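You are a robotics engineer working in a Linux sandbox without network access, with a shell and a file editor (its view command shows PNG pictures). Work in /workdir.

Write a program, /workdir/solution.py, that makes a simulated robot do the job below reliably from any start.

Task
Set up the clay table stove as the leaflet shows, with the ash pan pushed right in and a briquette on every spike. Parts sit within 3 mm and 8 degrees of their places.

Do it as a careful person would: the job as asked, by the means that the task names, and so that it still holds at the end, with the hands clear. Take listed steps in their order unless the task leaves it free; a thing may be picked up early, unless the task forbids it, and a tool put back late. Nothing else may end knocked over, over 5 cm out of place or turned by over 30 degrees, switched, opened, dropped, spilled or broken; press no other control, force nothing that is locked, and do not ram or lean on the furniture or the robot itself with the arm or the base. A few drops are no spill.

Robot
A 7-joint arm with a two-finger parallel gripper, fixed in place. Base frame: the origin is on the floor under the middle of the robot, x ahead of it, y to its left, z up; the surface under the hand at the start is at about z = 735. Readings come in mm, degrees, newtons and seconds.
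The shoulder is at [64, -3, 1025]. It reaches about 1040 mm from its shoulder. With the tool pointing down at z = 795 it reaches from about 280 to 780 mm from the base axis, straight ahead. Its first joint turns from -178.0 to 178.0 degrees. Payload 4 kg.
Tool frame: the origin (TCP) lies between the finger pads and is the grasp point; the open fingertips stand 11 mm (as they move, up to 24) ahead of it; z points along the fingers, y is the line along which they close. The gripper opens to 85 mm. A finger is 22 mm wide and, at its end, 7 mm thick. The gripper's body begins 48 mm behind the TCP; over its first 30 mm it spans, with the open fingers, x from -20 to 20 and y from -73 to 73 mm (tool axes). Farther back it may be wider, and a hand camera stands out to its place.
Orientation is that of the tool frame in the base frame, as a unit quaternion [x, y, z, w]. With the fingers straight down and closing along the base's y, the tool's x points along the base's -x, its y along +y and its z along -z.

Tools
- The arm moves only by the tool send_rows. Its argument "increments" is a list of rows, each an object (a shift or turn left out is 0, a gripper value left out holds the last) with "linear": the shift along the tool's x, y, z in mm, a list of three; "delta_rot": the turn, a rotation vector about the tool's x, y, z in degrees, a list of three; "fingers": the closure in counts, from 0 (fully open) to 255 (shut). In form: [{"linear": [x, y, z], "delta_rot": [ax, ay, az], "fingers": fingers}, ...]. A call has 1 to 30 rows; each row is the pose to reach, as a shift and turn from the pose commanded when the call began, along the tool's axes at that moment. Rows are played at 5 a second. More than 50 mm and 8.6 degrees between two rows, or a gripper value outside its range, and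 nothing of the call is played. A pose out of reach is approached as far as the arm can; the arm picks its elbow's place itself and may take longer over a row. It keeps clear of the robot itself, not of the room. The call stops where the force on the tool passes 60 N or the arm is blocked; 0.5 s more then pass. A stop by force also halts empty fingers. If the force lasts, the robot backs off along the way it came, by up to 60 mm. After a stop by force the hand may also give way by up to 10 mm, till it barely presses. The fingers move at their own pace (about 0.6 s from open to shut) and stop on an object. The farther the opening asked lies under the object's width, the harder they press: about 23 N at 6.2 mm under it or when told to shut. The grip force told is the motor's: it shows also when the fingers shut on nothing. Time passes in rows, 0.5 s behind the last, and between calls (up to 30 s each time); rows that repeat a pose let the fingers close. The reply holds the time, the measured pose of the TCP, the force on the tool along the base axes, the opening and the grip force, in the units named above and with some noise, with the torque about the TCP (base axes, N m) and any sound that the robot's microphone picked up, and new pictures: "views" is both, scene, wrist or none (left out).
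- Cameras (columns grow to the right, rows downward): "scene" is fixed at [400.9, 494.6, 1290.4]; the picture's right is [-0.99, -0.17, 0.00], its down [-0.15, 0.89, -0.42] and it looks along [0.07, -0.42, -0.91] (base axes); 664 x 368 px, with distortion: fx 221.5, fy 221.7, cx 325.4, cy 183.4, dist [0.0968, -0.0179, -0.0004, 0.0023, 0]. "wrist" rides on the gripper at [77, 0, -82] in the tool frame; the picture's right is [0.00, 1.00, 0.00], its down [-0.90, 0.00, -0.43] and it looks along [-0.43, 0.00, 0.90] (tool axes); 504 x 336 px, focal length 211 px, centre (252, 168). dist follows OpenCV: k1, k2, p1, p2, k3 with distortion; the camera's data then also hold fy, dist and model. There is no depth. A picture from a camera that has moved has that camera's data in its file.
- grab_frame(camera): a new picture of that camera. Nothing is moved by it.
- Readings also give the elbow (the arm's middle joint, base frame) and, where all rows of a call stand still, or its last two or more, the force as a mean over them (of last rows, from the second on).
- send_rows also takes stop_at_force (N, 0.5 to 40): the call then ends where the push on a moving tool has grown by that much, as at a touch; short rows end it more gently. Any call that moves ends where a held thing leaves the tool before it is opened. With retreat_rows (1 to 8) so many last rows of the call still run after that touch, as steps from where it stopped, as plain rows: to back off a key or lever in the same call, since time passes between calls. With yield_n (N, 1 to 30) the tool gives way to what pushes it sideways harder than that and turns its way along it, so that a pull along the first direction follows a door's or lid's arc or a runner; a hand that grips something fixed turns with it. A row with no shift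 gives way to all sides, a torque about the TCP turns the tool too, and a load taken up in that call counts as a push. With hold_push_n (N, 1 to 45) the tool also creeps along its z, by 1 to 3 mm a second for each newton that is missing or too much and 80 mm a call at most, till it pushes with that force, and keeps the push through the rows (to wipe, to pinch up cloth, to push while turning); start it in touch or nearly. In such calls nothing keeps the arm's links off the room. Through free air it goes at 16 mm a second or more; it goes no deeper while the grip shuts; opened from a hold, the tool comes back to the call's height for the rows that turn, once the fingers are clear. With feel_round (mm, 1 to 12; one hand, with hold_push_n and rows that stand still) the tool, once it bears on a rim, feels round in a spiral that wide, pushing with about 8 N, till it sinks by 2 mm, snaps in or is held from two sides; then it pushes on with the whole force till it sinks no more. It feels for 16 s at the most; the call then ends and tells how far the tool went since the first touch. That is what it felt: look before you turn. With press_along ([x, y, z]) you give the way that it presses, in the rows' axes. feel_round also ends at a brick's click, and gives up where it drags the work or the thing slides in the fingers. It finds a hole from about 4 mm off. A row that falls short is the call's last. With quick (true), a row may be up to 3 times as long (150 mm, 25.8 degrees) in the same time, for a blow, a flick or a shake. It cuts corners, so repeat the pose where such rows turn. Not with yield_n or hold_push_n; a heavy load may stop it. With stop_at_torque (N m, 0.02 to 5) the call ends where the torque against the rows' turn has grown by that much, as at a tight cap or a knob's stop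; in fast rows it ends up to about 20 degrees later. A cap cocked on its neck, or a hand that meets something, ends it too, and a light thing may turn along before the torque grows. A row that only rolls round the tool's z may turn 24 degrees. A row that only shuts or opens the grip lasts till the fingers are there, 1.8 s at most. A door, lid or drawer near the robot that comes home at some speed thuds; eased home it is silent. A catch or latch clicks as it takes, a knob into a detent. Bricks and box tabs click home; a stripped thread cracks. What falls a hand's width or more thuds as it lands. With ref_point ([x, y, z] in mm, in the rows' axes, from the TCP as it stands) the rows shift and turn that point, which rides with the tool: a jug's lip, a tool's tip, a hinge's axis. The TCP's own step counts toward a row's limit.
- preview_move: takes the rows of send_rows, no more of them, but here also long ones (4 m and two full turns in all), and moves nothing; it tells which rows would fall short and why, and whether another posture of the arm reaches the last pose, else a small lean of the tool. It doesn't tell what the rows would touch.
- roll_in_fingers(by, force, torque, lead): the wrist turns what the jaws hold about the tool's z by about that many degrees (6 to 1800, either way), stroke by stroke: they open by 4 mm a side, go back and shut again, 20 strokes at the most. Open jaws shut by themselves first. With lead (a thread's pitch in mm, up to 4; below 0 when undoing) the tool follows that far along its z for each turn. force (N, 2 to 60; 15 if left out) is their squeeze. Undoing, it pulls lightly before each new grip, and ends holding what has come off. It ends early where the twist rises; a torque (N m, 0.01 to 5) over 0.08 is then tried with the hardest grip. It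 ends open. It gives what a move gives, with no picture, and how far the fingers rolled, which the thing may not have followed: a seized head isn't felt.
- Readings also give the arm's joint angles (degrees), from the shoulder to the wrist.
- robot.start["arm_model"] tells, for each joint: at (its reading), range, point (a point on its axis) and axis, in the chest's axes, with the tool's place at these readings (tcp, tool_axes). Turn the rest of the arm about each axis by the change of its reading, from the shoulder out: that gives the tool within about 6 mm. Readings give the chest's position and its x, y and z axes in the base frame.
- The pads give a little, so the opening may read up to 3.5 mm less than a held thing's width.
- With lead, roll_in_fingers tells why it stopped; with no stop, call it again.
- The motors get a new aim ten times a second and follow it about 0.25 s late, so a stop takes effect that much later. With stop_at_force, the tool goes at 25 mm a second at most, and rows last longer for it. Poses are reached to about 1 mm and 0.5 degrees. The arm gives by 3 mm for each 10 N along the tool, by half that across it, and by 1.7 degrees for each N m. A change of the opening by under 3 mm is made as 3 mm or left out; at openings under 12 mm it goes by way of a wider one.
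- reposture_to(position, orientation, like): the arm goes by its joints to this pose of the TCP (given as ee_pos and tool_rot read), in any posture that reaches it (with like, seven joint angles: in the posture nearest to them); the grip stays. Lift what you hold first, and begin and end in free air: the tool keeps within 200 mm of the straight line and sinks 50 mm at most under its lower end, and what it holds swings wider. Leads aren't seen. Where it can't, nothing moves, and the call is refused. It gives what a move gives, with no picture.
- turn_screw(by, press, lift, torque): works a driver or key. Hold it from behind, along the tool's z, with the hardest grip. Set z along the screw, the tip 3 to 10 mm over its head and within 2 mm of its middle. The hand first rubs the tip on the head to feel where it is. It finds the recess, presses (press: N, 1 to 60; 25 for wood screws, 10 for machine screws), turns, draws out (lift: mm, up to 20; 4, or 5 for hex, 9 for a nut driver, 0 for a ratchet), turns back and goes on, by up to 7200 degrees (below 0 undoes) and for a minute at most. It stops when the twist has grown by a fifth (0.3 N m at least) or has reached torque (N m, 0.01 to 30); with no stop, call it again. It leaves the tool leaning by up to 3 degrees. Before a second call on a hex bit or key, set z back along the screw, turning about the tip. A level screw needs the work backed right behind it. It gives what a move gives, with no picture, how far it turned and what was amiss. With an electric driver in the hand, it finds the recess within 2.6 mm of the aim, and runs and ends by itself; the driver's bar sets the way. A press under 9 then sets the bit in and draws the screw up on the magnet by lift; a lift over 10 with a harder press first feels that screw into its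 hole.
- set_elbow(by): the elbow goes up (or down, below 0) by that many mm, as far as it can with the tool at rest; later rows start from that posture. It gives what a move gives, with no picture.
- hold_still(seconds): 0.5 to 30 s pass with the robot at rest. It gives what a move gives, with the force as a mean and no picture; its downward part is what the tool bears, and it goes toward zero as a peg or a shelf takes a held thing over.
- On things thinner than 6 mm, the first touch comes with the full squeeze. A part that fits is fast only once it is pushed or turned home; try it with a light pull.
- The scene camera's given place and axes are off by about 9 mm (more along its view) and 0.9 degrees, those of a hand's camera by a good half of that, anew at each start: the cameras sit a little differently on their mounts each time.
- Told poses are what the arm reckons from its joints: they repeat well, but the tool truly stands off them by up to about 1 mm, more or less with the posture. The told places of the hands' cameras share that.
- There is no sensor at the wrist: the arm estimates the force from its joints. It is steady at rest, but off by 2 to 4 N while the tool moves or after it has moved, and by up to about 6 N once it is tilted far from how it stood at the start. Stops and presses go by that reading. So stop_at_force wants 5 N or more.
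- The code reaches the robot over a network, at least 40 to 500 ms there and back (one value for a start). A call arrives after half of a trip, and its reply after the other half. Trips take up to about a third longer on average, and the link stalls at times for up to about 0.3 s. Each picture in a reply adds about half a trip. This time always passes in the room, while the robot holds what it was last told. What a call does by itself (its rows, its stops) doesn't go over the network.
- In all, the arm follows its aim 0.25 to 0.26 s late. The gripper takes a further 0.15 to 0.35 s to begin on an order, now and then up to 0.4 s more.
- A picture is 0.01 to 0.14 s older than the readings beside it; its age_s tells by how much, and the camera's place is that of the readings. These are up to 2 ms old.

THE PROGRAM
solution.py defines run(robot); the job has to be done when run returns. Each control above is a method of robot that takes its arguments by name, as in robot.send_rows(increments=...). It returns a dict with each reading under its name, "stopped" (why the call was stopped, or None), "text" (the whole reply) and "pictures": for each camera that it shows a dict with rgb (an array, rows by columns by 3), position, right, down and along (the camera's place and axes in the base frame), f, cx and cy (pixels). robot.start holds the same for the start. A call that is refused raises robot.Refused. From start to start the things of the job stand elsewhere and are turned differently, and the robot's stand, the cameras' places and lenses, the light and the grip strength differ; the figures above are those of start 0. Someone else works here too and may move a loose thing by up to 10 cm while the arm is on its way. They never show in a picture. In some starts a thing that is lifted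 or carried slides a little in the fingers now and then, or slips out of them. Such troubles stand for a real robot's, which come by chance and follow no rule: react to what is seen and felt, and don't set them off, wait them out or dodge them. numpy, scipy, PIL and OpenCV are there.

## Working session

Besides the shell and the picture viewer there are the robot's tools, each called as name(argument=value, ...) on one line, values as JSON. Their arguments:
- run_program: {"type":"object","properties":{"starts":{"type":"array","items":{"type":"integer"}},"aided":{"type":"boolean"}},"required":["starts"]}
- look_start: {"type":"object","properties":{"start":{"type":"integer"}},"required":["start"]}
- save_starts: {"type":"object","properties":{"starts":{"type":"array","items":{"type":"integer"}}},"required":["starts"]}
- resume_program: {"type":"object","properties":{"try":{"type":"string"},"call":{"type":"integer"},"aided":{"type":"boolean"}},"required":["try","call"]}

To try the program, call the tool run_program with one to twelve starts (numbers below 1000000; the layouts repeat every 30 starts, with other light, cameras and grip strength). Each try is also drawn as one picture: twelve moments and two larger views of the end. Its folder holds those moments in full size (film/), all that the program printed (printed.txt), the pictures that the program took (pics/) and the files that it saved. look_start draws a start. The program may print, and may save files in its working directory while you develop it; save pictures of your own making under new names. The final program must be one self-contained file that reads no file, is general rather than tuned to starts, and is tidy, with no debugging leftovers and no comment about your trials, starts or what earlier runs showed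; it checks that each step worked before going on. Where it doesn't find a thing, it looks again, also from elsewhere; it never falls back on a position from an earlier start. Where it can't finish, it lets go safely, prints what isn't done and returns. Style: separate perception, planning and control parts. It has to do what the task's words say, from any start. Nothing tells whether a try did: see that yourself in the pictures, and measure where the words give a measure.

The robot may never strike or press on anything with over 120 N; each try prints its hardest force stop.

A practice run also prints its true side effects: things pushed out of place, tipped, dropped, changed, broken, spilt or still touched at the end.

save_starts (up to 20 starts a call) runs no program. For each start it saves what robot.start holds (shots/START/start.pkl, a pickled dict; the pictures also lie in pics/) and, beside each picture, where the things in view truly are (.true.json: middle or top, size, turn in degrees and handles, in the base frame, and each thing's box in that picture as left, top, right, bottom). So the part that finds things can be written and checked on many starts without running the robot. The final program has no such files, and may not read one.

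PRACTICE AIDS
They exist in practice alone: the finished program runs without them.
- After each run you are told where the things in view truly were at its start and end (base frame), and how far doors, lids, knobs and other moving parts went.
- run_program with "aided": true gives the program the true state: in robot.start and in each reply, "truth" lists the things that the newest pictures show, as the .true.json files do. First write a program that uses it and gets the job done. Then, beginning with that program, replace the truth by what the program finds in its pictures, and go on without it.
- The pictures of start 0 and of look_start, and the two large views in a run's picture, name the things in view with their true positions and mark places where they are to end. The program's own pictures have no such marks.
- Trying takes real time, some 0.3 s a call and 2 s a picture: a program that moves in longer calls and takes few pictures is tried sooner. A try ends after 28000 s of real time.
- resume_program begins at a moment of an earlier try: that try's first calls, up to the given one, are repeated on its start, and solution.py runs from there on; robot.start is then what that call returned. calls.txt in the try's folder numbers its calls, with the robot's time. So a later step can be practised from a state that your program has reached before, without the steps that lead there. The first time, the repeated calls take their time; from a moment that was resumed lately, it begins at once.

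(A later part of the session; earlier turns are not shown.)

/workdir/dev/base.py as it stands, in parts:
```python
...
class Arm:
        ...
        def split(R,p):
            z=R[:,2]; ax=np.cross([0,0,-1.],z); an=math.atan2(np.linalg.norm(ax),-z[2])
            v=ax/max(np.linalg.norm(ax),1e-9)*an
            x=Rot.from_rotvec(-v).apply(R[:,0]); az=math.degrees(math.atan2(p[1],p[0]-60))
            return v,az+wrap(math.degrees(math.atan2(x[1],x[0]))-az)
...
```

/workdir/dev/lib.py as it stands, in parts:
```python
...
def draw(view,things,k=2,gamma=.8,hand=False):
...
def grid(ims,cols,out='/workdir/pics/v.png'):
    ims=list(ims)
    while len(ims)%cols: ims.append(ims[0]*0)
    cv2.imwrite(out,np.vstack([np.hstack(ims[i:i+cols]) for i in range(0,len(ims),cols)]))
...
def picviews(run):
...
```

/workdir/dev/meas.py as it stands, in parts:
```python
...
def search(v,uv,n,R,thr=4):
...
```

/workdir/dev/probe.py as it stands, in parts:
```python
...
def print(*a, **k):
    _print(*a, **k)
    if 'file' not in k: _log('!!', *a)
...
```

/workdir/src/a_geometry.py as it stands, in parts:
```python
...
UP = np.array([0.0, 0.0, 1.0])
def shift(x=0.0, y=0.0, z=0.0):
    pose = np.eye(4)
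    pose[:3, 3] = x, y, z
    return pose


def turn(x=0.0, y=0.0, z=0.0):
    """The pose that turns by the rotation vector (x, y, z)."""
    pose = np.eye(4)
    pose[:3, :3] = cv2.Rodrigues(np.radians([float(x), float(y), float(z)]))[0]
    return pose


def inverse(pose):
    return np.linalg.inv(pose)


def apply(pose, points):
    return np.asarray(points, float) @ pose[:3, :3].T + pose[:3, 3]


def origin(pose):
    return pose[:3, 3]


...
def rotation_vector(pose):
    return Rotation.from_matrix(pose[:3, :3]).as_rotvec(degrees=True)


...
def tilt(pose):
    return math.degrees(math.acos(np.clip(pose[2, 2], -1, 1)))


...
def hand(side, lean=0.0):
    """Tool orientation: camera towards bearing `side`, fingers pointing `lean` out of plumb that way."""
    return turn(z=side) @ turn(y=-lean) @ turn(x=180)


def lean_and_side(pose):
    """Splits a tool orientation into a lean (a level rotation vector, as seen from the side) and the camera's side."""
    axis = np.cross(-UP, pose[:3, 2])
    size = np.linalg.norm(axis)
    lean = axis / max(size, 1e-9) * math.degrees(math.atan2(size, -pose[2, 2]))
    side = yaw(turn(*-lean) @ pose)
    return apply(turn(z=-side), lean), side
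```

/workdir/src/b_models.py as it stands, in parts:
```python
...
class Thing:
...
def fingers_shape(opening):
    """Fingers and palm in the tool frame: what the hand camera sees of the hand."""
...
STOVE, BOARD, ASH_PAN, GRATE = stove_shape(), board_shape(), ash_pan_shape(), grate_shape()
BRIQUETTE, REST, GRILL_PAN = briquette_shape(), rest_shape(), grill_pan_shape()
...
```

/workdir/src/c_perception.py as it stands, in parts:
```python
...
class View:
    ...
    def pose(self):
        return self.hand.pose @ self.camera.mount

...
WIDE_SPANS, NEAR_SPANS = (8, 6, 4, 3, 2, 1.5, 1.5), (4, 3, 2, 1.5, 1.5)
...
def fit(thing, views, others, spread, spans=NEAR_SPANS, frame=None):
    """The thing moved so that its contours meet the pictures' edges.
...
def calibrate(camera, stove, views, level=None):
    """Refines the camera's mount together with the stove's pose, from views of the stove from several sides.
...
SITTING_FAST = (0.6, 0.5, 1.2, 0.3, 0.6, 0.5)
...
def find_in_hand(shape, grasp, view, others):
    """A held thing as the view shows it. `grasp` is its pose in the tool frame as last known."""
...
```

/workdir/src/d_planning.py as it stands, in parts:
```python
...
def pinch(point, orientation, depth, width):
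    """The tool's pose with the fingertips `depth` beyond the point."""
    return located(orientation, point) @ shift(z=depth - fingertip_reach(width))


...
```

```bash
cd /workdir && sed -n 1,162p src/d_planning.py; sed -n 238,420p src/d_planning.py; cat dev/py
```

```text
# =============================================================================
# Planning
# =============================================================================

def beyond(excess, scale):
    """The cost of going past a comfortable limit."""
    return (max(0.0, excess) / scale) ** 2


class Reach:
    """Which tool poses the arm takes comfortably, with its elbow up."""

    def __init__(self, start):
        model = start["arm_model"]
        joints = np.array(model["point"])
        self.shoulder = np.r_[joints[0, :2], joints[1, 2]] + start["chest position"]
        self.upper, self.fore, self.hand = np.linalg.norm(np.diff([*joints[1::2], model["tcp"]], axis=0), axis=1)
        self.longest = 0.992 * (self.upper + self.fore)
        self.shortest = np.linalg.norm(self.upper * heading(0) + self.fore * heading(141))

    def wrist(self, pose):
        return apply(pose, (0, 0, -self.hand)) - self.shoulder

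    def joints(self, pose):
        """The seven joint angles, for a wrist within the arm's length."""
        wrist = self.wrist(pose)
        span = min(np.linalg.norm(wrist), self.longest)
        lift = math.degrees(math.atan2(math.hypot(*wrist[:2]), wrist[2])) - corner(self.upper, span, self.fore)
        bend = 180 - corner(self.upper, self.fore, span)
        rest = turn(y=-lift - bend) @ turn(z=-bearing(wrist)) @ pose @ turn(z=180)
        return [bearing(wrist), lift, 0.0, bend, -bearing(rest[:2, 2]), tilt(rest), -bearing(rest[2, :2] * [-1, 1])]

    def strain(self, pose):
        """Near 0 for an easy pose, infinite for one that is not to be tried."""
        _, _, _, bend, twist, nod, roll = self.joints(pose)
        if np.linalg.norm(self.wrist(pose)) > self.longest + 0.1 or bend > 140 or not 6 < nod < 108:
            return math.inf
        if abs(twist) > 110 or abs(roll) > 150:
            return math.inf
        return ((roll / 100) ** 4 + (twist / 70) ** 2 + beyond(36 - bend, 8) + beyond(26 - bend, 2)
                + beyond(bend - 130, 6) + beyond(18 - nod, 8))

    def within_reach(self, pose):
        """The pose, moved towards the robot or away from it as far as the arm's length and its wrist demand."""
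        wrist = self.wrist(pose)
        radius, outwards = math.hypot(*wrist[:2]), heading(bearing(wrist))
        near, far = (math.sqrt(max(0.0, span ** 2 - wrist[2] ** 2)) for span in (self.shortest, self.longest))
        for wanted in [*np.arange(np.clip(radius, near, far), near, -1.0), near]:
            moved = shift(*(wanted - radius) * outwards) @ pose
            if self.joints(moved)[5] < 114:
                break
        return moved


@dataclass
class Grip:
    """A way to hold a part: the tool's pose in its frame, and the openings that go with it.

    The part may hang lower than planned by `sag`. A `blind` grip is one in which the camera cannot measure it.
    """
    tool: np.ndarray
    width: float
    opening: float
    release: float
    cost: float = 0.0
    sag: float = 0.0
    least_gap: float = 0.5
    along_fingers: bool = False
    blind: bool = False

    def backed_off(self, tool, by):
        """A pose on the way to or from the part."""
        slant = min(by, 35.0) if self.along_fingers else 0.0
        return raised(tool @ shift(z=-slant), by - slant)


def pinch(point, orientation, depth, width):
    """The tool's pose with the fingertips `depth` beyond the point."""
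    return located(orientation, point) @ shift(z=depth - fingertip_reach(width))


def grips_for(thing):
    """The ways in which the thing may be held, whether or not there is room for them."""
    if thing.shape is ASH_PAN:
        for side, lean in ((0, 15), (0, 25), (0, 5), (0, -5), (180, -15)):
            for opening in (40, 28):
                yield Grip(pinch((-83.5, 0, 6.5), hand(side, lean), 0, 18), 18, opening, 30,
                           abs(lean - 15) / 15 + (opening < 40), sag=20, blind=side == 180)
    elif thing.shape is GRATE:
        for side, lean in itertools.product(range(0, 360, 30), (15, 25, 5)):
            yield Grip(pinch((0, 0, 54), hand(side, lean), 12, 18), 18, 44, 34, abs(lean - 15) / 15)
    elif thing.shape is GRILL_PAN:
        # The rim has sixteen facets. It is held best at their corners, but the handles are in the way at two.
        for angle, way in itertools.product([22.5 * k for k in range(16) if k % 8], (1, -1)):
            orientation = turn(z=angle) @ turn(y=15) @ hand(90 * way)
            yield Grip(pinch(116 * heading(angle) + [0, 0, 4], orientation, 0, 4), 4, 17, 17,
                       2 * (abs(wrap(angle, 180)) < 30), sag=70, along_fingers=True)
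    elif tilt(thing.pose) < 25:
        depth, width, pitch = (11, 34.7, 60) if thing.shape is BRIQUETTE else (8.5, 24, 30)
        point = (thing.shape.corners[:, 2].max() - depth) * UP
        for side, lean, spare in itertools.product(range(0, 360, pitch), (12, 22, 32, 2, -12), (22, 11)):
            yield Grip(pinch(point, hand(side, lean), depth, width), width, width + spare, width + 7,
                       abs(lean - 12) / 12 + (spare < 22))
    else:
        yield from grips_for_fallen(thing)


def grips_for_fallen(thing):
    """Grips on a briquette or a pan rest that is not standing: across it, or by its ends.

    A pan rest may also be gripped askew. It then squares itself between the fingers, in a way that is not known.
    """
    is_rest = thing.shape is REST
    sides = bearing(thing.pose[:3, 2]) + np.arange(0, 360, 30 if is_rest else 90)
    for side, roll, lean in itertools.product(sides, (0, 20, -20) if is_rest else (0,), range(-30, 61, 10)):
        orientation = inverse(thing.pose) @ turn(z=side) @ turn(x=roll) @ hand(0, lean)
        askew = 0.2 < abs(orientation[2, 1]) < 0.98
        if not askew or is_rest and roll == 0:
            span = np.ptp(thing.shape.corners @ orientation[:3, 1])
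            width = REST_HEIGHT if askew else span
            for depth, spare in itertools.product((9, 3), (20, 9)):
                cost = 2 * (depth < 9) + (spare < 20) + abs(roll) / 10 + (lean - 10) ** 2 / 1000 + 10 * askew
                yield Grip(pinch(thing.shape.centre, orientation, depth, width), width, span + spare, width + 12,
                           cost, blind=askew)


def ways_down(thing, grip, angles):
    """Orientations in which a held thing may be put down, each with its cost.

    It is tipped from upright by one of the angles about the line between the fingers; with no angles it stays as it
    lies. A small thing may be let go a little short of that, and rocks the rest of the way.
    """
    if not angles:
        return [(0.0, thing.pose)]
    closing = grip.tool[:3, 1]
    slacks = {BRIQUETTE: (0, 8, -8, 16, -16), REST: (0, 10, -10, 20, -20)}.get(thing.shape, (0,))
    return [((slack / 9) ** 2, turn(*(angle + slack) * closing))
            for angle in angles for slack in slacks if abs(closing[2]) < 0.3]


def hanging(pan, grip, angle):
    """The grill pan's pose with its gripped side swung up by that angle about its far side."""
    hinge = pan @ turn(z=bearing(origin(grip.tool))) @ shift(x=-110)
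    return hinge @ turn(y=-angle) @ inverse(hinge) @ pan


def clearance(body, obstacles):
    """The smallest gap between a thing and the obstacles, up to 12 mm."""
    points, gap = apply(body.pose, body.shape.skin), 12.0
    for obstacle in obstacles:
        corners = obstacle.corners
        near = points[((points > corners.min(0) - gap) & (points < corners.max(0) + gap)).all(1)]
        if len(near):
            gap = min(gap, obstacle.gaps(near).min())
            if obstacle.shape.is_small:
                gap = min(gap, body.gaps(corners).min())
    return gap


@dataclass
        for angle in np.arange(self.hang, 0, -2):
            tool = raised(hanging(pan, grip, angle) @ grip.tool, 7)
            if distance(tool, self.reach.within_reach(tool)) < 3:
                return angle
        return 0.0

    def way_up(self, pan, grip):
        """Tool poses that tip the grill pan up and lift it. On the bench it is drawn nearer, round the stove."""
        scene, aside = self.scene, 0
        on_stove = pan.pose[2, 3] > scene.level + 40
        hang = self.hang_on_the_spot(pan.pose, grip) if on_stove else self.hang
        away, obstacles = heading(bearing(pan.centre - scene.stove.centre)), [scene.stove, *scene.placed.values()]
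        for share, lift in ((0.25, 0), (0.5, 0), (0.75, 0), (1, 0), (1, 35), (1, 70)):
            for aside in range(aside, 100, 10):
                pose = shift(*aside * away + lift * UP) @ hanging(pan.pose, grip, share * hang)
                tool = self.reach.within_reach(pose @ grip.tool)
                if on_stove or clearance(Thing(GRILL_PAN, tool @ inverse(grip.tool)), obstacles) > 10:
                    break
            yield tool

    def tightness(self, grip, tool, opening, thing):
        """The cost of bringing the hand to that pose, with that opening, to take or leave the thing."""
        strain = self.reach.strain(tool)
        if strain + self.reach.strain(grip.backed_off(tool, 45)) == math.inf:
            return math.inf
        obstacles, gap = self.scene.obstacles(thing), math.inf
        for by in (7 if grip.along_fingers else 0, 20, 40, 60, 80, 100):
            gap = min(gap, clearance(Thing(hand_shape(round(opening)), grip.backed_off(tool, by)), obstacles))
            if gap < grip.least_gap:
                return math.inf
        return strain + beyond(6 - gap, 1.5)

    def cost_to_take(self, thing, grip):
        return grip.cost + self.tightness(grip, thing.pose @ grip.tool, grip.opening, thing)

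    def cost_to_leave(self, thing, grip, goal, lead):
        tool = goal @ grip.tool
        cost = self.reach.strain(shift(*lead) @ tool) + self.tightness(grip, tool, grip.release, thing)
        if thing.shape is GRILL_PAN and cost < math.inf:
            cost += (self.hang - self.hang_on_the_spot(goal, grip)) / 2
        return cost

    def best_goal(self, thing, grip, goals, lead, limit):
        """The cheapest of the goals for a thing held with that grip, as (cost, goal), if it is under the limit."""
        best = (limit, None)
        options = [(cost + self.reach.strain(goal @ grip.tool), cost, goal) for cost, goal in goals if cost < limit]
        for bound, cost, goal in sorted(options, key=lambda option: option[0]):
            if bound >= best[0]:
                break
            cost += self.cost_to_leave(thing, grip, goal, lead)
            if cost < best[0]:
                best = (cost, goal)
        return best

    def takings(self, things, **changes):
        """All ways to take one of the things, as plans without a goal, the cheapest first."""
        ways = [(thing, replace(grip, **changes)) for thing in things for grip in grips_for(thing)]
        plans = [Plan(thing, grip, None, self.cost_to_take(thing, grip)) for thing, grip in ways]
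        return sorted((plan for plan in plans if plan.cost < math.inf), key=lambda plan: plan.cost)

    def transfer(self, takings, goals, lead):
        """The best plan that goes on from one of the takings to a goal, or None. `goals` lists a taking's goals."""
        best = Plan(None, None, None, math.inf)
        for taking in takings:
            if taking.cost >= best.cost:
                break
            cost, goal = self.best_goal(taking.thing, taking.grip, goals(taking), lead, best.cost - taking.cost)
            if goal is not None:
                best = replace(taking, goal=goal, cost=taking.cost + cost)
        return best if best.thing else None

    def fill(self, seat, parts):
        """The best plan that brings one of the parts to the seat, or None."""
        takings = self.takings([part for part in parts if tilt(part.pose) < 25])
        goals = [(0.0, goal) for goal in seat.turns()]
        return self.transfer([taking for taking in takings if not taking.grip.blind], lambda taking: goals, seat.lead)

    def pushing_grip(self, pan, home):
        """A grip near the end of the ash pan's handle that leaves the hand room all the way in."""
        grips = [Grip(pinch((-87, 0, 6.5), hand(0, lean), 0, 18), 18, 34, 28, abs(lean - 15) / 5)
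                 for lean in (15, 20, 10)]
        return min(grips, key=lambda grip: self.cost_to_take(pan, grip) + self.cost_to_leave(pan, grip, home, 60 * UP))

    def runway(self):
        return Thing(RUNWAY, self.scene.stove.pose)

    def in_the_way(self, seat):
        """Loose things that lie in the place, or where the part has to pass."""
        spaces = [Thing(seat.shape, seat.pose), Thing(seat.shape, shift(*seat.lead) @ seat.pose)]
        if seat.shape is ASH_PAN:
            spaces.append(self.runway())
        return [thing for thing in self.scene.loose if any(thing.gap_to(space) < 0 for space in spaces)]

    def spare_spots(self, thing):
        """Some free spots on the board, roomy and near ones first, each with the turns in which the thing fits."""
        scene = self.scene
        others = scene.things(thing) + ([] if "ash pan" in scene.placed else [self.runway()])
        spots = apply(scene.board.pose, [(x, y, 25) for x in range(-130, 100, 30) for y in range(-400, 401, 30)])
        rooms = np.min([other.gaps(spots) for other in others], axis=0).clip(None, 150)
        radii = np.linalg.norm((spots - self.reach.shoulder)[:, :2], axis=1)
        merits = rooms - np.linalg.norm(spots - thing.centre, axis=1) / 15 - np.abs(radii - 560) / 4
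        count, spacing = (5, 70) if thing.shape.is_small else (16, 20)
        angles = range(-90, 91, 30) if thing.shape is ASH_PAN else range(0, 360, 30)
        found = []
        for index in np.argsort(-merits):
            spot = shift(*spots[index, :2])
            if len(found) < count and rooms[index] > 45 and all(distance(spot, other) > spacing for other, _ in found):
                places = {angle: Thing(thing.shape, spot @ resting(thing.shape, turn(z=angle), scene.level))
                          for angle in angles}
                fitting = [angle for angle, place in places.items() if scene.on_board(place.corners).all()
                           and all(place.gap_to(other) > 10 for other in others)]
                found += [(spot, fitting)] if fitting else []
        return found

    def set_aside(self, thing, **changes):
        """A plan that leaves the thing on a free spot: standing if it can be, else nearer to that, else as it lies."""
        def goals(taking):
            return [(cost, spot @ resting(thing.shape, turn(z=angle) @ orientation, self.scene.level))
                    for cost, orientation in ways_down(thing, taking.grip, tipped) for angle in angles]

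        stages = [(0, 180) if thing.shape is BRIQUETTE else (0,)]
        stages += [(90, -90)] if tilt(thing.pose) > 165 else []
        stages += [()] if tilt(thing.pose) > 25 else []
        takings = self.takings([thing], **changes)
        for tipped, (spot, angles) in itertools.product(stages, self.spare_spots(thing) if takings else []):
            if plan := self.transfer(takings, goals, 20 * UP):
                return plan
        return None

    def way_out(self, parts):
        """A plan that sets one of the parts aside, or else a loose thing that is next to one, or None.

        As a last resort the hand feels its way into a spot where it may brush against something.
        """
        gaps = {thing: min(thing.gap_to(part) for part in parts) for thing in self.scene.loose if thing not in parts}
        neighbours = sorted((thing for thing in gaps if gaps[thing] < 60), key=gaps.get)
        plans = itertools.chain((self.set_aside(thing) for thing in [*parts, *neighbours]),
                                (self.set_aside(part, least_gap=-2.0) for part in parts))
        return next(filter(None, plans), None)
#!/bin/sh
cd /workdir/dev; PYTHONPATH=.:$PYTHONPATH exec python "$@"
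```

```bash
cd /workdir && cat > dev/a326.py <<'EOF'
from lib import *
exec(open('/workdir/src/d_planning.py').read())
run='057_start326'
fs=sorted(glob.glob(f'/workdir/runs/{run}/pics/*_wrist.json'));num=[int(f.split('/')[-1][:3]) for f in fs][1:]
V,cam=picviews(run);cam.told=cam.mount
W=dict(zip(num,V))
stove=Thing(STOVE,shift(672,144,745))
stove=calibrate(cam,stove,V[:10],745);print('stove',stove.centre,stove.support, origin(inverse(cam.told)@cam.mount))
grate=Thing(GRATE,stove.pose@shift(z=46))
ims=[]
for take,views in ((132,(143,146)),(202,(211,214)),(282,(286,289,296,298)),(273,(286,289,296,298))):
    t=W[take].hand.pose;print('take',take,origin(t),lean_and_side(t),tilt(t))
for n in (143,146,211,214,236,239,261,264,282,286,289,296,298,344,347):
    v=W[n];t=v.hand.pose
    v.hand=Thing(fingers_shape(34),t)
    print(n,origin(t),lean_and_side(t),180-tilt(t))
EOF
dev/py a326.py
```

```text
stove [669.63 143.87 800.98] 0.7803136647313434 [ 2.76 -0.46 -1.81]
take 132 [ 515.51 -175.24  833.15] (array([  0.09, -11.93,   0.  ]), -16.34287309258746) 168.06803989355646
take 202 [ 591.8  -243.77  830.62] (array([-0.  , -1.73,  0.  ]), -49.480535819661995) 178.271756754335
take 282 [641.59  94.89 931.6 ] (array([  0.08, -11.69,   0.  ]), 60.10156002377265) 168.31182607102022
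take 273 [ 751.89 -217.29  833.24] (array([ -0.42, -11.95,   0.  ]), -32.970200195028646) 168.04515116609608
143 [720.4  144.16 931.47] (array([  0.11, -11.92,   0.  ]), -0.38480384087956265) 11.918779021842823
146 [720.87 144.02 876.4 ] (array([  0.07, -11.78,   0.  ]), 0.09425520806832698) 11.782750059116438
211 [695.89 190.33 932.03] (array([ 0.34, -2.18,  0.  ]), 60.288411499815595) 2.2104253792398367
214 [696.18 189.67 876.54] (array([ 0.15, -2.64,  0.  ]), 60.30722649270732) 2.643230018364079
236 [697.07  97.46 931.5 ] (array([ 0.16, -1.67,  0.  ]), -60.234540721104025) 1.6732947853588485
239 [696.35  97.33 876.56] (array([ 0.05, -1.61,  0.  ]), -59.748193722170264) 1.6156134032522687
261 [642.16 190.92 932.31] (array([-0.23, -2.35,  0.  ]), -60.12868320409711) 2.3641492348715474
264 [642.82 190.96 877.17] (array([ 0.13, -1.76,  0.  ]), -60.152461958018144) 1.7694897285869615
282 [641.59  94.89 931.6 ] (array([  0.08, -11.69,   0.  ]), 60.10156002377265) 11.68817392897978
286 [641.14  94.74 876.43] (array([  0.57, -11.86,   0.  ]), 60.06804525677894) 11.873446526333481
289 [638.97  93.37 872.48] (array([ 0.25, -1.53,  0.  ]), 60.071203842415315) 1.5490677379161468
296 [639.45  92.91 872.29] (array([ 0.74, -1.67,  0.  ]), 60.06460725870735) 1.8308954608760928
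298 [640.27  93.51 872.99] (array([ 0.73, -1.68,  0.  ]), 60.062011299988356) 1.8302818203672473
344 [641.82  96.96 931.49] (array([-0.08, -1.75,  0.  ]), 59.68799491818331) 1.7525681819755903
347 [641.68  96.57 876.23] (array([ 0.52, -1.49,  0.  ]), 59.68975729435057) 1.5775443285473045
```

```bash
cd /workdir && cat > dev/b326.py <<'EOF'
from lib import *
exec(open('/workdir/src/d_planning.py').read())
run='057_start326'
fs=sorted(glob.glob(f'/workdir/runs/{run}/pics/*_wrist.json'));num=[int(f.split('/')[-1][:3]) for f in fs][1:]
V,cam=picviews(run);cam.told=cam.mount
W=dict(zip(num,V))
stove=Thing(STOVE,shift(672,144,745))
stove=calibrate(cam,stove,V[:10],745)
grate=Thing(GRATE,stove.pose@shift(z=46))
ims=[]
nominal=inverse(pinch(41*UP,hand(0,12),11,34.7))
for seq in ((143,146),(282,286,289,296,298)):
  grasp=nominal
  for n in seq:
    v=W[n];t=v.hand.pose
    v.hand=Thing(fingers_shape(34),t)
    pads=t@shift(z=12)
    plain=fit(Thing(BRIQUETTE,t@nominal),[v],[stove,grate],SITTING_FAST,WIDE_SPANS[1:],pads)
    narrow=fit(Thing(BRIQUETTE,t@nominal),[v],[stove,grate],SITTING_FAST,NEAR_SPANS[1:],pads)
    f=find_in_hand(BRIQUETTE,grasp,v,[stove,grate]);grasp=inverse(t)@f.pose
    d=lambda f:(round(f.support,2),f.shown,apply(inverse(t),f.centre)-apply(nominal,BRIQUETTE.centre),rotation_vector(inverse(t)@f.pose@inverse(nominal)))
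    print(n,'plain',*d(plain),'narrow',*d(narrow),'found',*d(f))
    if n in(143,282,286,289):
        ims+= [draw(v,[x],k=4,gamma=.5)[560:1120,740:1240] for x in (plain,f)]
grid(ims,4)
EOF
dev/py b326.py
```

```text
143 plain 0.9 44 [ 0.18 -0.02  0.18] [-0.03  0.14 -0.18] narrow 0.9 44 [ 0.18 -0.01  0.18] [-0.03  0.14 -0.19] found 0.9 44 [ 0.18 -0.02  0.18] [-0.03  0.14 -0.18]
146 plain 0.89 44 [ 0.35 -0.04 -0.09] [-0.1  -0.06 -0.08] narrow 0.88 44 [ 0.35 -0.04 -0.08] [-0.1  -0.06 -0.08] found 0.89 44 [ 0.38 -0.02 -0.11] [-0.11 -0.04 -0.21]
282 plain 0.42 44 [ 0.4  -0.1   0.22] [ 0.04  0.48 -0.08] narrow 0.42 44 [ 0.4  -0.11  0.22] [ 0.04  0.48 -0.07] found 0.6 45 [-5.02 -0.32  4.75] [ 0.04  0.01 -0.14]
286 plain 0.45 44 [ 0.25 -0.04  0.2 ] [ 0.02  0.37 -0.07] narrow 0.45 44 [ 0.27 -0.05  0.19] [ 0.02  0.38 -0.06] found 0.63 45 [-4.92 -0.33  4.51] [ 0.07 -0.05 -0.19]
289 plain 0.45 44 [0.18 0.1  0.28] [-0.03  0.34 -0.02] narrow 0.45 44 [0.22 0.08 0.25] [-0.04  0.3  -0.01] found 0.6 44 [-4.76 -0.27  4.41] [ 0.03 -0.07 -0.22]
296 plain 0.4 44 [ 0.35 -0.01  0.15] [-0.    0.36  0.01] narrow 0.4 44 [ 0.35 -0.01  0.15] [-0.    0.36  0.01] found 0.55 44 [-4.81 -0.26  4.39] [-0.01 -0.04 -0.25]
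298 plain 0.42 44 [ 0.42 -0.07  0.13] [ 0.01  0.42 -0.03] narrow 0.42 44 [ 0.41 -0.07  0.13] [ 0.01  0.43 -0.03] found 0.54 45 [-4.78 -0.29  4.41] [-0.04  0.04 -0.31]
```

View /workdir/pics/v.png

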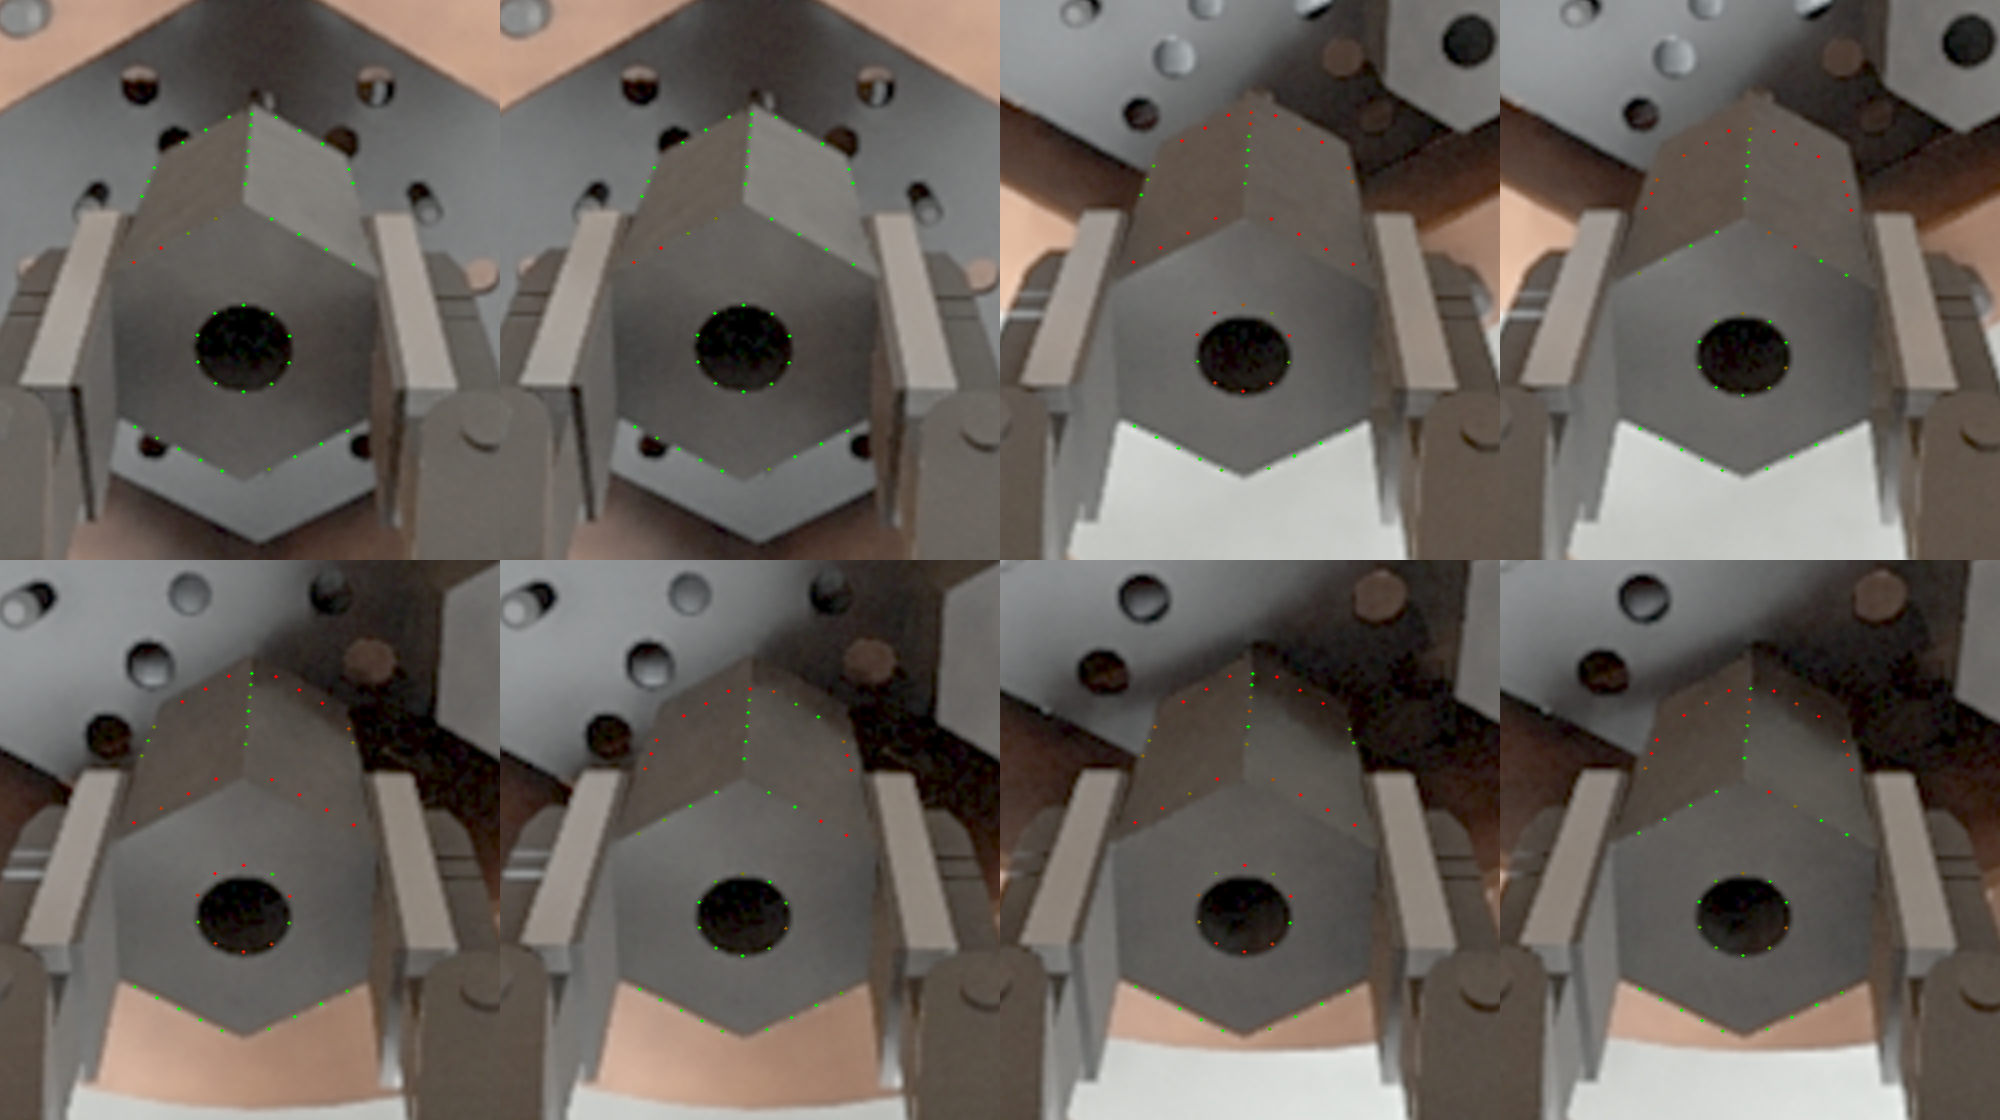

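```bash
cd /workdir && cat runs/0{3,4,5}[0-9]_*/log.txt | grep -E "in hand v[0-9]+ (briquette|pan rest|grate)" > /tmp/ih.txt; python3 - <<'EOF'
import re,numpy as np
R={}
for l in open('/tmp/ih.txt'):
    m=re.search(r'v\d+ (.*) sup ([\d.]+)/(\d+) slide \[(.*?)\] \[(.*?)\] w ([\d.]+)\s+ERR \[(.*?)\] tt (\d+)',l)
    if m: R.setdefault(m[1],[]).append((float(m[2]),np.array(m[4].split(),float),np.array(m[5].split(),float),np.array(m[7].split(),float),int(m[8]),l.strip()))
for k,r in R.items():
    s=np.array([x[0] for x in r]);print(k,len(r),np.percentile(s,[0,1,2,5,10,50,90]))
    for x in r:
        if (x[0]<.62 or np.abs(x[1]).max()>2.5 or np.abs(x[2]).max()>2) and k!='grate': print('   ',x[5][:150])
EOF
cat > dev/c326.py <<'EOF'
exec(open('b326.py').read().split('for seq')[0])
for n in (143,146,282,286,289,296,298):
    v=W[n];t=v.hand.pose;v.hand=Thing(fingers_shape(34),t);pads=t@shift(z=12)
    d=lambda f:(round(f.support,2),f.shown,apply(inverse(t),f.centre)-apply(nominal,BRIQUETTE.centre),rotation_vector(inverse(t)@f.pose@inverse(nominal)))
    for spread in ((3,.5,3,.3,5,.5),(1.5,.5,2,.3,3,.5)):
      for y in (-10,-5,0,5,10):
        f=fit(Thing(BRIQUETTE,pads@turn(y=y)@shift(z=-12)@nominal),[v],[stove,grate],spread,WIDE_SPANS[1:],pads)
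        print(n,spread[0],y,*d(f))
EOF
dev/py c326.py
```

```text
pan rest 357 [0.51   0.5612 0.58   0.61   0.66   0.81   0.88  ]
    [ 115.7 c35] in hand v11 pan rest sup 0.61/44 slide [-0.2 -0.1  1.4] [-0.1 -0.2 -0.1] w 23.6  ERR [-0.3  0.3 -1.8] tt 0
    [ 119.6 c38] in hand v12 pan rest sup 0.60/45 slide [-0.2  0.   0.3] [-0.1  0.1 -0.1] w 23.6  ERR [-0.6  0.2 -1.4] tt 0
    [ 593.3 c305] in hand v72 pan rest sup 0.51/39 slide [-0.6  0.4  0.6] [-0.   0.1 -0. ] w 23.6  ERR [ 1.2 -0.3  0.9] tt 1
    [ 596.9 c308] in hand v73 pan rest sup 0.53/41 slide [-0.5 -0.5  1. ] [0.  0.3 0. ] w 23.6  ERR [ 0.1  0.5 -0.2] tt 1
    [ 838.9 c359] in hand v84 pan rest sup 0.57/43 slide [0.4 0.4 0.1] [-0.   0.2 -0. ] w 23.7  ERR [-0.2 -0.4  0.5] tt 0
    [ 843.0 c362] in hand v85 pan rest sup 0.51/43 slide [ 0.2 -0.  -0.5] [-0.  0. -0.] w 23.7  ERR [ 0.1 -0.5  1.2] tt 0
    [1050.5 c447] in hand v105 pan rest sup 0.58/27 slide [0.1 0.6 0.3] [ 0.  -0.2  0.1] w 22.4  ERR [-1.  -0.9  1.3] tt 101
    [1244.6 c510] in hand v125 pan rest sup 0.61/25 slide [-0.1 -0.1 -0.6] [-0.  0. -0.] w 24.0  ERR [-0.4 -0.4  0.7] tt 100
    [1253.2 c513] in hand v126 pan rest sup 0.60/26 slide [-0.1  0.1 -0.2] [-0.  0.  0.] w 24.0  ERR [-0.3 -0.2  0.8] tt 100
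    [1180.2 c551] in hand v143 pan rest sup 0.61/26 slide [-0.2  0.1 -0.7] [ 0. -0.  0.] w 23.6  ERR [-0.  0. -0.] tt 101
    [1187.9 c554] in hand v144 pan rest sup 0.58/26 slide [-0.3 -0.3 -0.3] [-0.   0.  -0.1] w 23.6  ERR [ 0.   0.4 -0.2] tt 100
    [1017.6 c481] in hand v119 pan rest sup 0.58/33 slide [-0.5  0.1  0.5] [-0.   0.2 -0. ] w 23.6  ERR [0.1 1.  1.5] tt 160
    [1766.0 c183] in hand v80 pan rest sup 0.58/31 slide [ 2.2  0.1 -7.8] [ 0.1 20.1 -0.1] w 25.5  ERR [3.9 3.8 2.8] tt 90
    [1774.0 c186] in hand v81 pan rest sup 0.58/31 slide [-3.2  0.  -0. ] [-0.  10.   0.1] w 25.5  ERR [-1.4 -3.  -2. ] tt 90
    [1864.7 c226] in hand v92 pan rest sup 0.55/45 slide [ 0.3 -0.3 -0.3] [-0.  -0.2  0.1] w 23.5  ERR [ 0.4  1.5 -0.9] tt 15
    [1872.3 c229] in hand v93 pan rest sup 0.60/45 slide [ 0.4 -0.1 -0.4] [-0.  -0.3  0.1] w 23.5  ERR [-0.2  0.9 -1.1] tt 15
    [ 752.9 c330] in hand v76 pan rest sup 0.57/32 slide [ 0.4  0.2 -0. ] [ 0.  -0.1  0. ] w 24.0  ERR [-1.4 -0.6  3.5] tt 0
    [ 832.2 c376] in hand v84 pan rest sup 0.65/37 slide [-1.3  0.2 -3.2] [0.1 0.2 0. ] w 24.0  ERR [ 1.6 -0.2  7.2] tt 5
    [ 836.5 c379] in hand v85 pan rest sup 0.59/38 slide [0.  0.1 0. ] [-0.   0.2 -0. ] w 24.0  ERR [1.6 0.8 6.9] tt 5
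    [ 723.4 c327] in hand v71 pan rest sup 0.60/33 slide [ 0.3  0.1 -0.1] [0. 0. 0.] w 23.6  ERR [ 0.1  0.  -0. ] tt 0
    [1063.5 c456] in hand v117 pan rest sup 0.61/32 slide [ 0.4 -0.2 -0.4] [-0.  -0.1 -0. ] w 23.6  ERR [ 0.5 -0.2 -0.7] tt 0
grate 102 [0.63   0.68   0.6802 0.7    0.751  0.84   0.899 ]
briquette 662 [0.42   0.54   0.59   0.6605 0.71   0.85   0.94  ]
    [ 232.8 c109] in hand v23 briquette sup 0.59/47 slide [0.2 0.1 1.7] [ 0.   1.  -0.1] w 34.4  ERR [ 0.3 -0.3 -0.2] tt 2
    [ 281.4 c135] in hand v30 briquette sup 0.54/47 slide [-0.3  0.1 -0.3] [-0.1 -0.4  0.1] w 34.4  ERR [-0.2  0.2 -0.8] tt 0
    [ 286.2 c138] in hand v31 briquette sup 0.52/47 slide [-0.1 -0.1  0.2] [-0.  -0.2 -0. ] w 34.4  ERR [-0.2 -0.3 -0.3] tt 0
    [ 425.4 c218] in hand v49 briquette sup 0.57/47 slide [-0.   0.1 -0. ] [ 0.  -0.1  0. ] w 34.4  ERR [-0.4  0.6 -0.8] tt 1
    [ 511.8 c256] in hand v61 briquette sup 0.69/49 slide [0.4 0.1 3.4] [-0.1  0.4 -0.2] w 34.4  ERR [ 0.6  0.3 -1. ] tt 0
    [ 320.3 c131] in hand v30 briquette sup 0.47/45 slide [ 0.2 -0.2  0.5] [-0.   0.1  0. ] w 34.3  ERR [-0.2  0.3  2.3] tt 4
    [ 326.0 c134] in hand v31 briquette sup 0.67/47 slide [-5.  -0.1  4.5] [0.1 0.1 0. ] w 34.3  ERR [-4.   0.3 -3.1] tt 5
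    [ 339.6 c143] in hand v33 briquette sup 0.66/47 slide [ 4.6  0.2 -0.9] [ 0.   9.4 -0. ] w 34.3  ERR [ 0.2  0.3 -0.6] tt 8
    [ 519.7 c215] in hand v52 briquette sup 0.60/47 slide [ 0.  -0.1 -0. ] [ 0.1 -0.1  0. ] w 34.8  ERR [-0.5  0.5  0.9] tt 0
    [ 657.4 c280] in hand v66 briquette sup 0.70/47 slide [-0.2  0.   2.6] [ 0.  -0.2  0.1] w 34.3  ERR [0.4 1.2 1.2] tt 0
    [ 663.0 c283] in hand v67 briquette sup 0.59/47 slide [-0.2 -0.   0.3] [-0.1  0.1  0.2] w 34.3  ERR [-0.   0.2  0.7] tt 0
    [ 313.0 c151] in hand v31 briquette sup 0.68/45 slide [0.6 0.2 2.6] [ 0.   1.2 -0. ] w 34.5  ERR [ 0.6 -0.9  1.6] tt 3
    [ 443.6 c188] in hand v43 briquette sup 0.68/49 slide [ 0.3 -0.1  4.6] [-0.  -0.1 -0. ] w 34.4  ERR [-0.5  0.9  0.7] tt 0
    [ 404.5 c193] in hand v39 briquette sup 0.73/49 slide [ 0.1 -0.1  5.1] [-0.1 -0.  -0. ] w 34.4  ERR [ 0.1  0.4 -0.7] tt 0
    [ 239.0 c112] in hand v24 briquette sup 0.60/47 slide [-0.   0.   0.1] [-0.1  0.1  0. ] w 34.3  ERR [ 0.1 -0.8 -1.1] tt 0
    [ 295.3 c143] in hand v31 briquette sup 0.51/47 slide [-0.1 -0.   0.2] [-0.   0.1 -0.1] w 34.3  ERR [ 0.5 -0.3 -1.3] tt 0
    [ 345.7 c172] in hand v38 briquette sup 0.61/47 slide [ 0.1 -0.1  0.1] [0.  0.  0.1] w 34.9  ERR [ 0.5  0.2 -1.2] tt 0
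    [ 470.7 c241] in hand v53 briquette sup 0.59/47 slide [-0.1 -0.  -0. ] [-0.2 -0.3 -0.1] w 34.9  ERR [ 0.6  0.1 -0.9] tt 1
    [ 297.1 c138] in hand v31 briquette sup 0.50/47 slide [-0.1 -0.   0.1] [-0.1 -0.  -0. ] w 34.8  ERR [-0.2 -0.2 -0.4] tt 0
    [ 438.7 c216] in hand v49 briquette sup 0.57/47 slide [-0.1 -0.1  0. ] [ 0.   0.  -0.1] w 34.8  ERR [-0.5  0.3 -0.9] tt 1
    [ 617.2 c269] in hand v60 briquette sup 0.42/31 slide [ 0.7  1.6 -0.8] [ 0.2 -0.1  0.3] w 39.2  ERR [-1.4  2.1  2. ] tt 170
    [ 625.8 c272] in hand v61 briquette sup 0.44/27 slide [0.4 1.3 0.1] [0.1 0.  0.2] w 39.2  ERR [-0.8  3.   1.5] tt 170
    [ 713.4 c309] in hand v72 briquette sup 0.77/49 slide [0.5 0.1 4.3] [ 0.   0.6 -0.2] w 34.4  ERR [1.1 0.1 5.2] tt 180
    [ 333.4 c150] in hand v31 briquette sup 0.69/47 slide [0.6 0.2 3.6] [ 0.   0.1 -0. ] w 34.4  ERR [-0.1  0.2  0.1] tt 0
    [ 511.3 c220] in hand v50 briquette sup 0.81/47 slide [0.3 0.  4.9] [ 0.1  0.3 -0. ] w 34.4  ERR [-0.1  1.  -0.2] tt 1
    [ 597.2 c275] in hand v60 briquette sup 0.85/47 slide [0.  0.1 3.2] [-0.1  0.2 -0.1] w 34.4  ERR [ 0.5 -0.2  0.9] tt 0
    [ 415.2 c188] in hand v47 briquette sup 0.54/47 slide [-0.1 -0.   0.1] [-0.  -0.2 -0. ] w 34.8  ERR [-0.5  0.3 -0.3] tt 0
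    [ 337.8 c157] in hand v34 briquette sup 0.59/46 slide [ 0.2 -0.   0.6] [ 0.1  1.  -0. ] w 34.4  ERR [0.  0.7 1.8] tt 3
    [ 413.5 c197] in hand v41 briquette sup 0.68/47 slide [3.  0.  1.5] [-0.   8.9  0.1] w 34.4  ERR [1.2 2.6 2. ] tt 7
    [ 490.8 c227] in hand v49 briquette sup 0.59/45 slide [0.1 0.  0.5] [0.  1.6 0. ] w 34.4  ERR [ 0.5 -0.4  0.3] tt 3
    [ 330.3 c159] in hand v33 briquette sup 0.67/47 slide [-4.   0.3  3.7] [-0.1  0.4  0.2] w 34.3  ERR [-2.1  2.4 -2.5] tt 4
    [ 430.3 c218] in hand v46 briquette sup 0.78/47 slide [0.  0.  3.4] [0.1 0.3 0.1] w 34.3  ERR [-0.4 -1.1  1.2] tt 0
143 3 -10 0.9 44 [ 0.22 -0.02  0.13] [-0.04  0.13 -0.19]
143 3 -5 0.9 44 [ 0.22 -0.01  0.14] [-0.04  0.15 -0.19]
143 3 0 0.9 44 [ 0.21 -0.01  0.16] [-0.03  0.17 -0.19]
143 3 5 0.9 44 [ 0.2  -0.01  0.17] [-0.02  0.19 -0.19]
143 3 10 0.9 44 [ 0.2  -0.01  0.18] [-0.02  0.22 -0.18]
143 1.5 -10 0.9 44 [ 0.23 -0.01  0.09] [-0.05  0.05 -0.19]
143 1.5 -5 0.9 44 [ 0.22 -0.01  0.13] [-0.04  0.11 -0.19]
143 1.5 0 0.9 44 [ 0.21 -0.01  0.17] [-0.03  0.18 -0.19]
143 1.5 5 0.9 44 [ 0.2  -0.01  0.19] [-0.02  0.23 -0.18]
143 1.5 10 0.9 44 [ 0.18 -0.01  0.23] [-0.01  0.29 -0.18]
146 3 -10 0.75 45 [-3.35 -0.19  1.67] [-0.01 -4.4  -0.25]
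146 3 -5 0.78 45 [-3.2  -0.18  1.61] [-0.   -4.19 -0.26]
146 3 0 0.89 44 [ 0.48 -0.03 -0.25] [-0.1  -0.1  -0.09]
146 3 5 0.89 44 [ 0.48 -0.04 -0.24] [-0.09 -0.09 -0.09]
146 3 10 0.89 44 [ 0.48 -0.04 -0.24] [-0.09 -0.07 -0.09]
146 1.5 -10 0.78 45 [-3.15 -0.18  1.44] [-0.02 -4.4  -0.25]
146 1.5 -5 0.78 45 [-2.99 -0.19  1.41] [ 0.02 -4.09 -0.24]
146 1.5 0 0.89 44 [ 0.46 -0.04 -0.22] [-0.1  -0.1  -0.08]
146 1.5 5 0.88 44 [ 0.46 -0.04 -0.2 ] [-0.09 -0.03 -0.08]
146 1.5 10 0.88 44 [ 0.46 -0.04 -0.17] [-0.08  0.04 -0.08]
282 3 -10 0.85 45 [ 0.55 -0.02  1.09] [-0.15  4.82 -0.08]
282 3 -5 0.86 45 [ 0.54 -0.02  1.11] [-0.15  4.84 -0.09]
282 3 0 0.86 45 [ 0.55 -0.02  1.11] [-0.14  4.86 -0.09]
282 3 5 0.86 45 [ 0.55 -0.02  1.12] [-0.14  4.9  -0.1 ]
282 3 10 0.86 45 [ 0.55 -0.02  1.12] [-0.14  4.92 -0.1 ]
282 1.5 -10 0.85 45 [ 0.58 -0.01  1.01] [-0.15  4.68 -0.08]
282 1.5 -5 0.85 45 [ 0.58 -0.01  1.04] [-0.15  4.75 -0.09]
282 1.5 0 0.86 45 [ 0.59 -0.01  1.05] [-0.15  4.81 -0.09]
282 1.5 5 0.86 45 [ 0.59 -0.01  1.06] [-0.14  4.88 -0.09]
282 1.5 10 0.86 45 [ 0.6  -0.02  1.08] [-0.14  4.95 -0.1 ]
286 3 -10 0.65 45 [-3.94 -0.29  3.68] [ 0.04  0.37 -0.03]
286 3 -5 0.89 45 [ 0.45 -0.05  1.03] [-0.1   4.62 -0.05]
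286 3 0 0.89 45 [ 0.46 -0.05  1.03] [-0.1   4.64 -0.05]
286 3 5 0.89 45 [ 0.46 -0.05  1.04] [-0.1   4.66 -0.05]
286 3 10 0.89 45 [ 0.46 -0.05  1.05] [-0.1   4.68 -0.06]
286 1.5 -10 0.67 44 [-0.85 -0.13  1.57] [ 0.    3.19 -0.01]
286 1.5 -5 0.89 45 [ 0.49 -0.05  0.96] [-0.09  4.54 -0.05]
286 1.5 0 0.89 45 [ 0.49 -0.05  0.98] [-0.1   4.6  -0.05]
286 1.5 5 0.89 45 [ 0.49 -0.05  1.  ] [-0.1   4.65 -0.05]
286 1.5 10 0.89 45 [ 0.5  -0.05  1.01] [-0.1   4.71 -0.06]
289 3 -10 0.42 49 [ 3.42  0.12 -4.04] [ 0.01 -6.26  0.08]
289 3 -5 0.87 45 [ 0.4  -0.02  1.1 ] [-0.1   4.56  0.03]
289 3 0 0.87 45 [ 0.4  -0.02  1.11] [-0.11  4.59  0.02]
289 3 5 0.87 45 [ 0.41 -0.02  1.11] [-0.11  4.62  0.02]
289 3 10 0.87 45 [ 0.4  -0.01  1.13] [-0.11  4.64  0.01]
289 1.5 -10 0.32 44 [-1.48  0.09 -0.39] [-0.   -6.78 -0.03]
289 1.5 -5 0.87 45 [ 0.43 -0.01  1.04] [-0.1   4.48  0.03]
289 1.5 0 0.87 45 [ 0.43 -0.01  1.06] [-0.1   4.55  0.02]
289 1.5 5 0.87 45 [ 0.44 -0.01  1.07] [-0.11  4.61  0.01]
289 1.5 10 0.87 45 [ 0.46 -0.01  1.08] [-0.11  4.68  0.01]
296 3 -10 0.33 44 [-3.46 -0.04  0.54] [ 0.01 -8.8  -0.07]
296 3 -5 0.8 45 [ 0.45 -0.01  1.07] [-0.14  4.71  0.03]
296 3 0 0.8 45 [ 0.45 -0.01  1.08] [-0.15  4.75  0.02]
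296 3 5 0.8 45 [ 0.45 -0.01  1.09] [-0.15  4.77  0.02]
296 3 10 0.8 45 [ 0.46 -0.01  1.1 ] [-0.15  4.81  0.01]
296 1.5 -10 0.32 44 [-3.15 -0.04  0.1 ] [ 0.01 -8.98 -0.04]
296 1.5 -5 0.8 45 [ 0.48 -0.    0.99] [-0.12  4.58  0.03]
296 1.5 0 0.8 45 [ 0.49 -0.    1.01] [-0.14  4.67  0.02]
296 1.5 5 0.81 45 [ 0.5  -0.01  1.03] [-0.15  4.76  0.02]
296 1.5 10 0.8 45 [ 0.52 -0.01  1.05] [-0.16  4.86  0.01]
298 3 -10 0.51 45 [-7.36 -0.36  5.29] [ 0.04 -3.49 -0.07]
298 3 -5 0.81 45 [ 0.45 -0.02  1.05] [-0.11  4.64 -0.02]
298 3 0 0.81 45 [ 0.46 -0.02  1.06] [-0.12  4.68 -0.02]
298 3 5 0.81 45 [ 0.45 -0.02  1.08] [-0.12  4.71 -0.02]
298 3 10 0.81 45 [ 0.46 -0.02  1.08] [-0.12  4.74 -0.03]
298 1.5 -10 0.35 44 [-2.35 -0.15 -0.31] [ 0.02 -8.5   0.03]
298 1.5 -5 0.8 45 [ 0.48 -0.01  0.98] [-0.1   4.53 -0.03]
298 1.5 0 0.8 45 [ 0.5  -0.02  0.99] [-0.11  4.62 -0.03]
298 1.5 5 0.81 45 [ 0.51 -0.02  1.01] [-0.12  4.7  -0.03]
298 1.5 10 0.8 45 [ 0.52 -0.02  1.03] [-0.12  4.8  -0.03]
```

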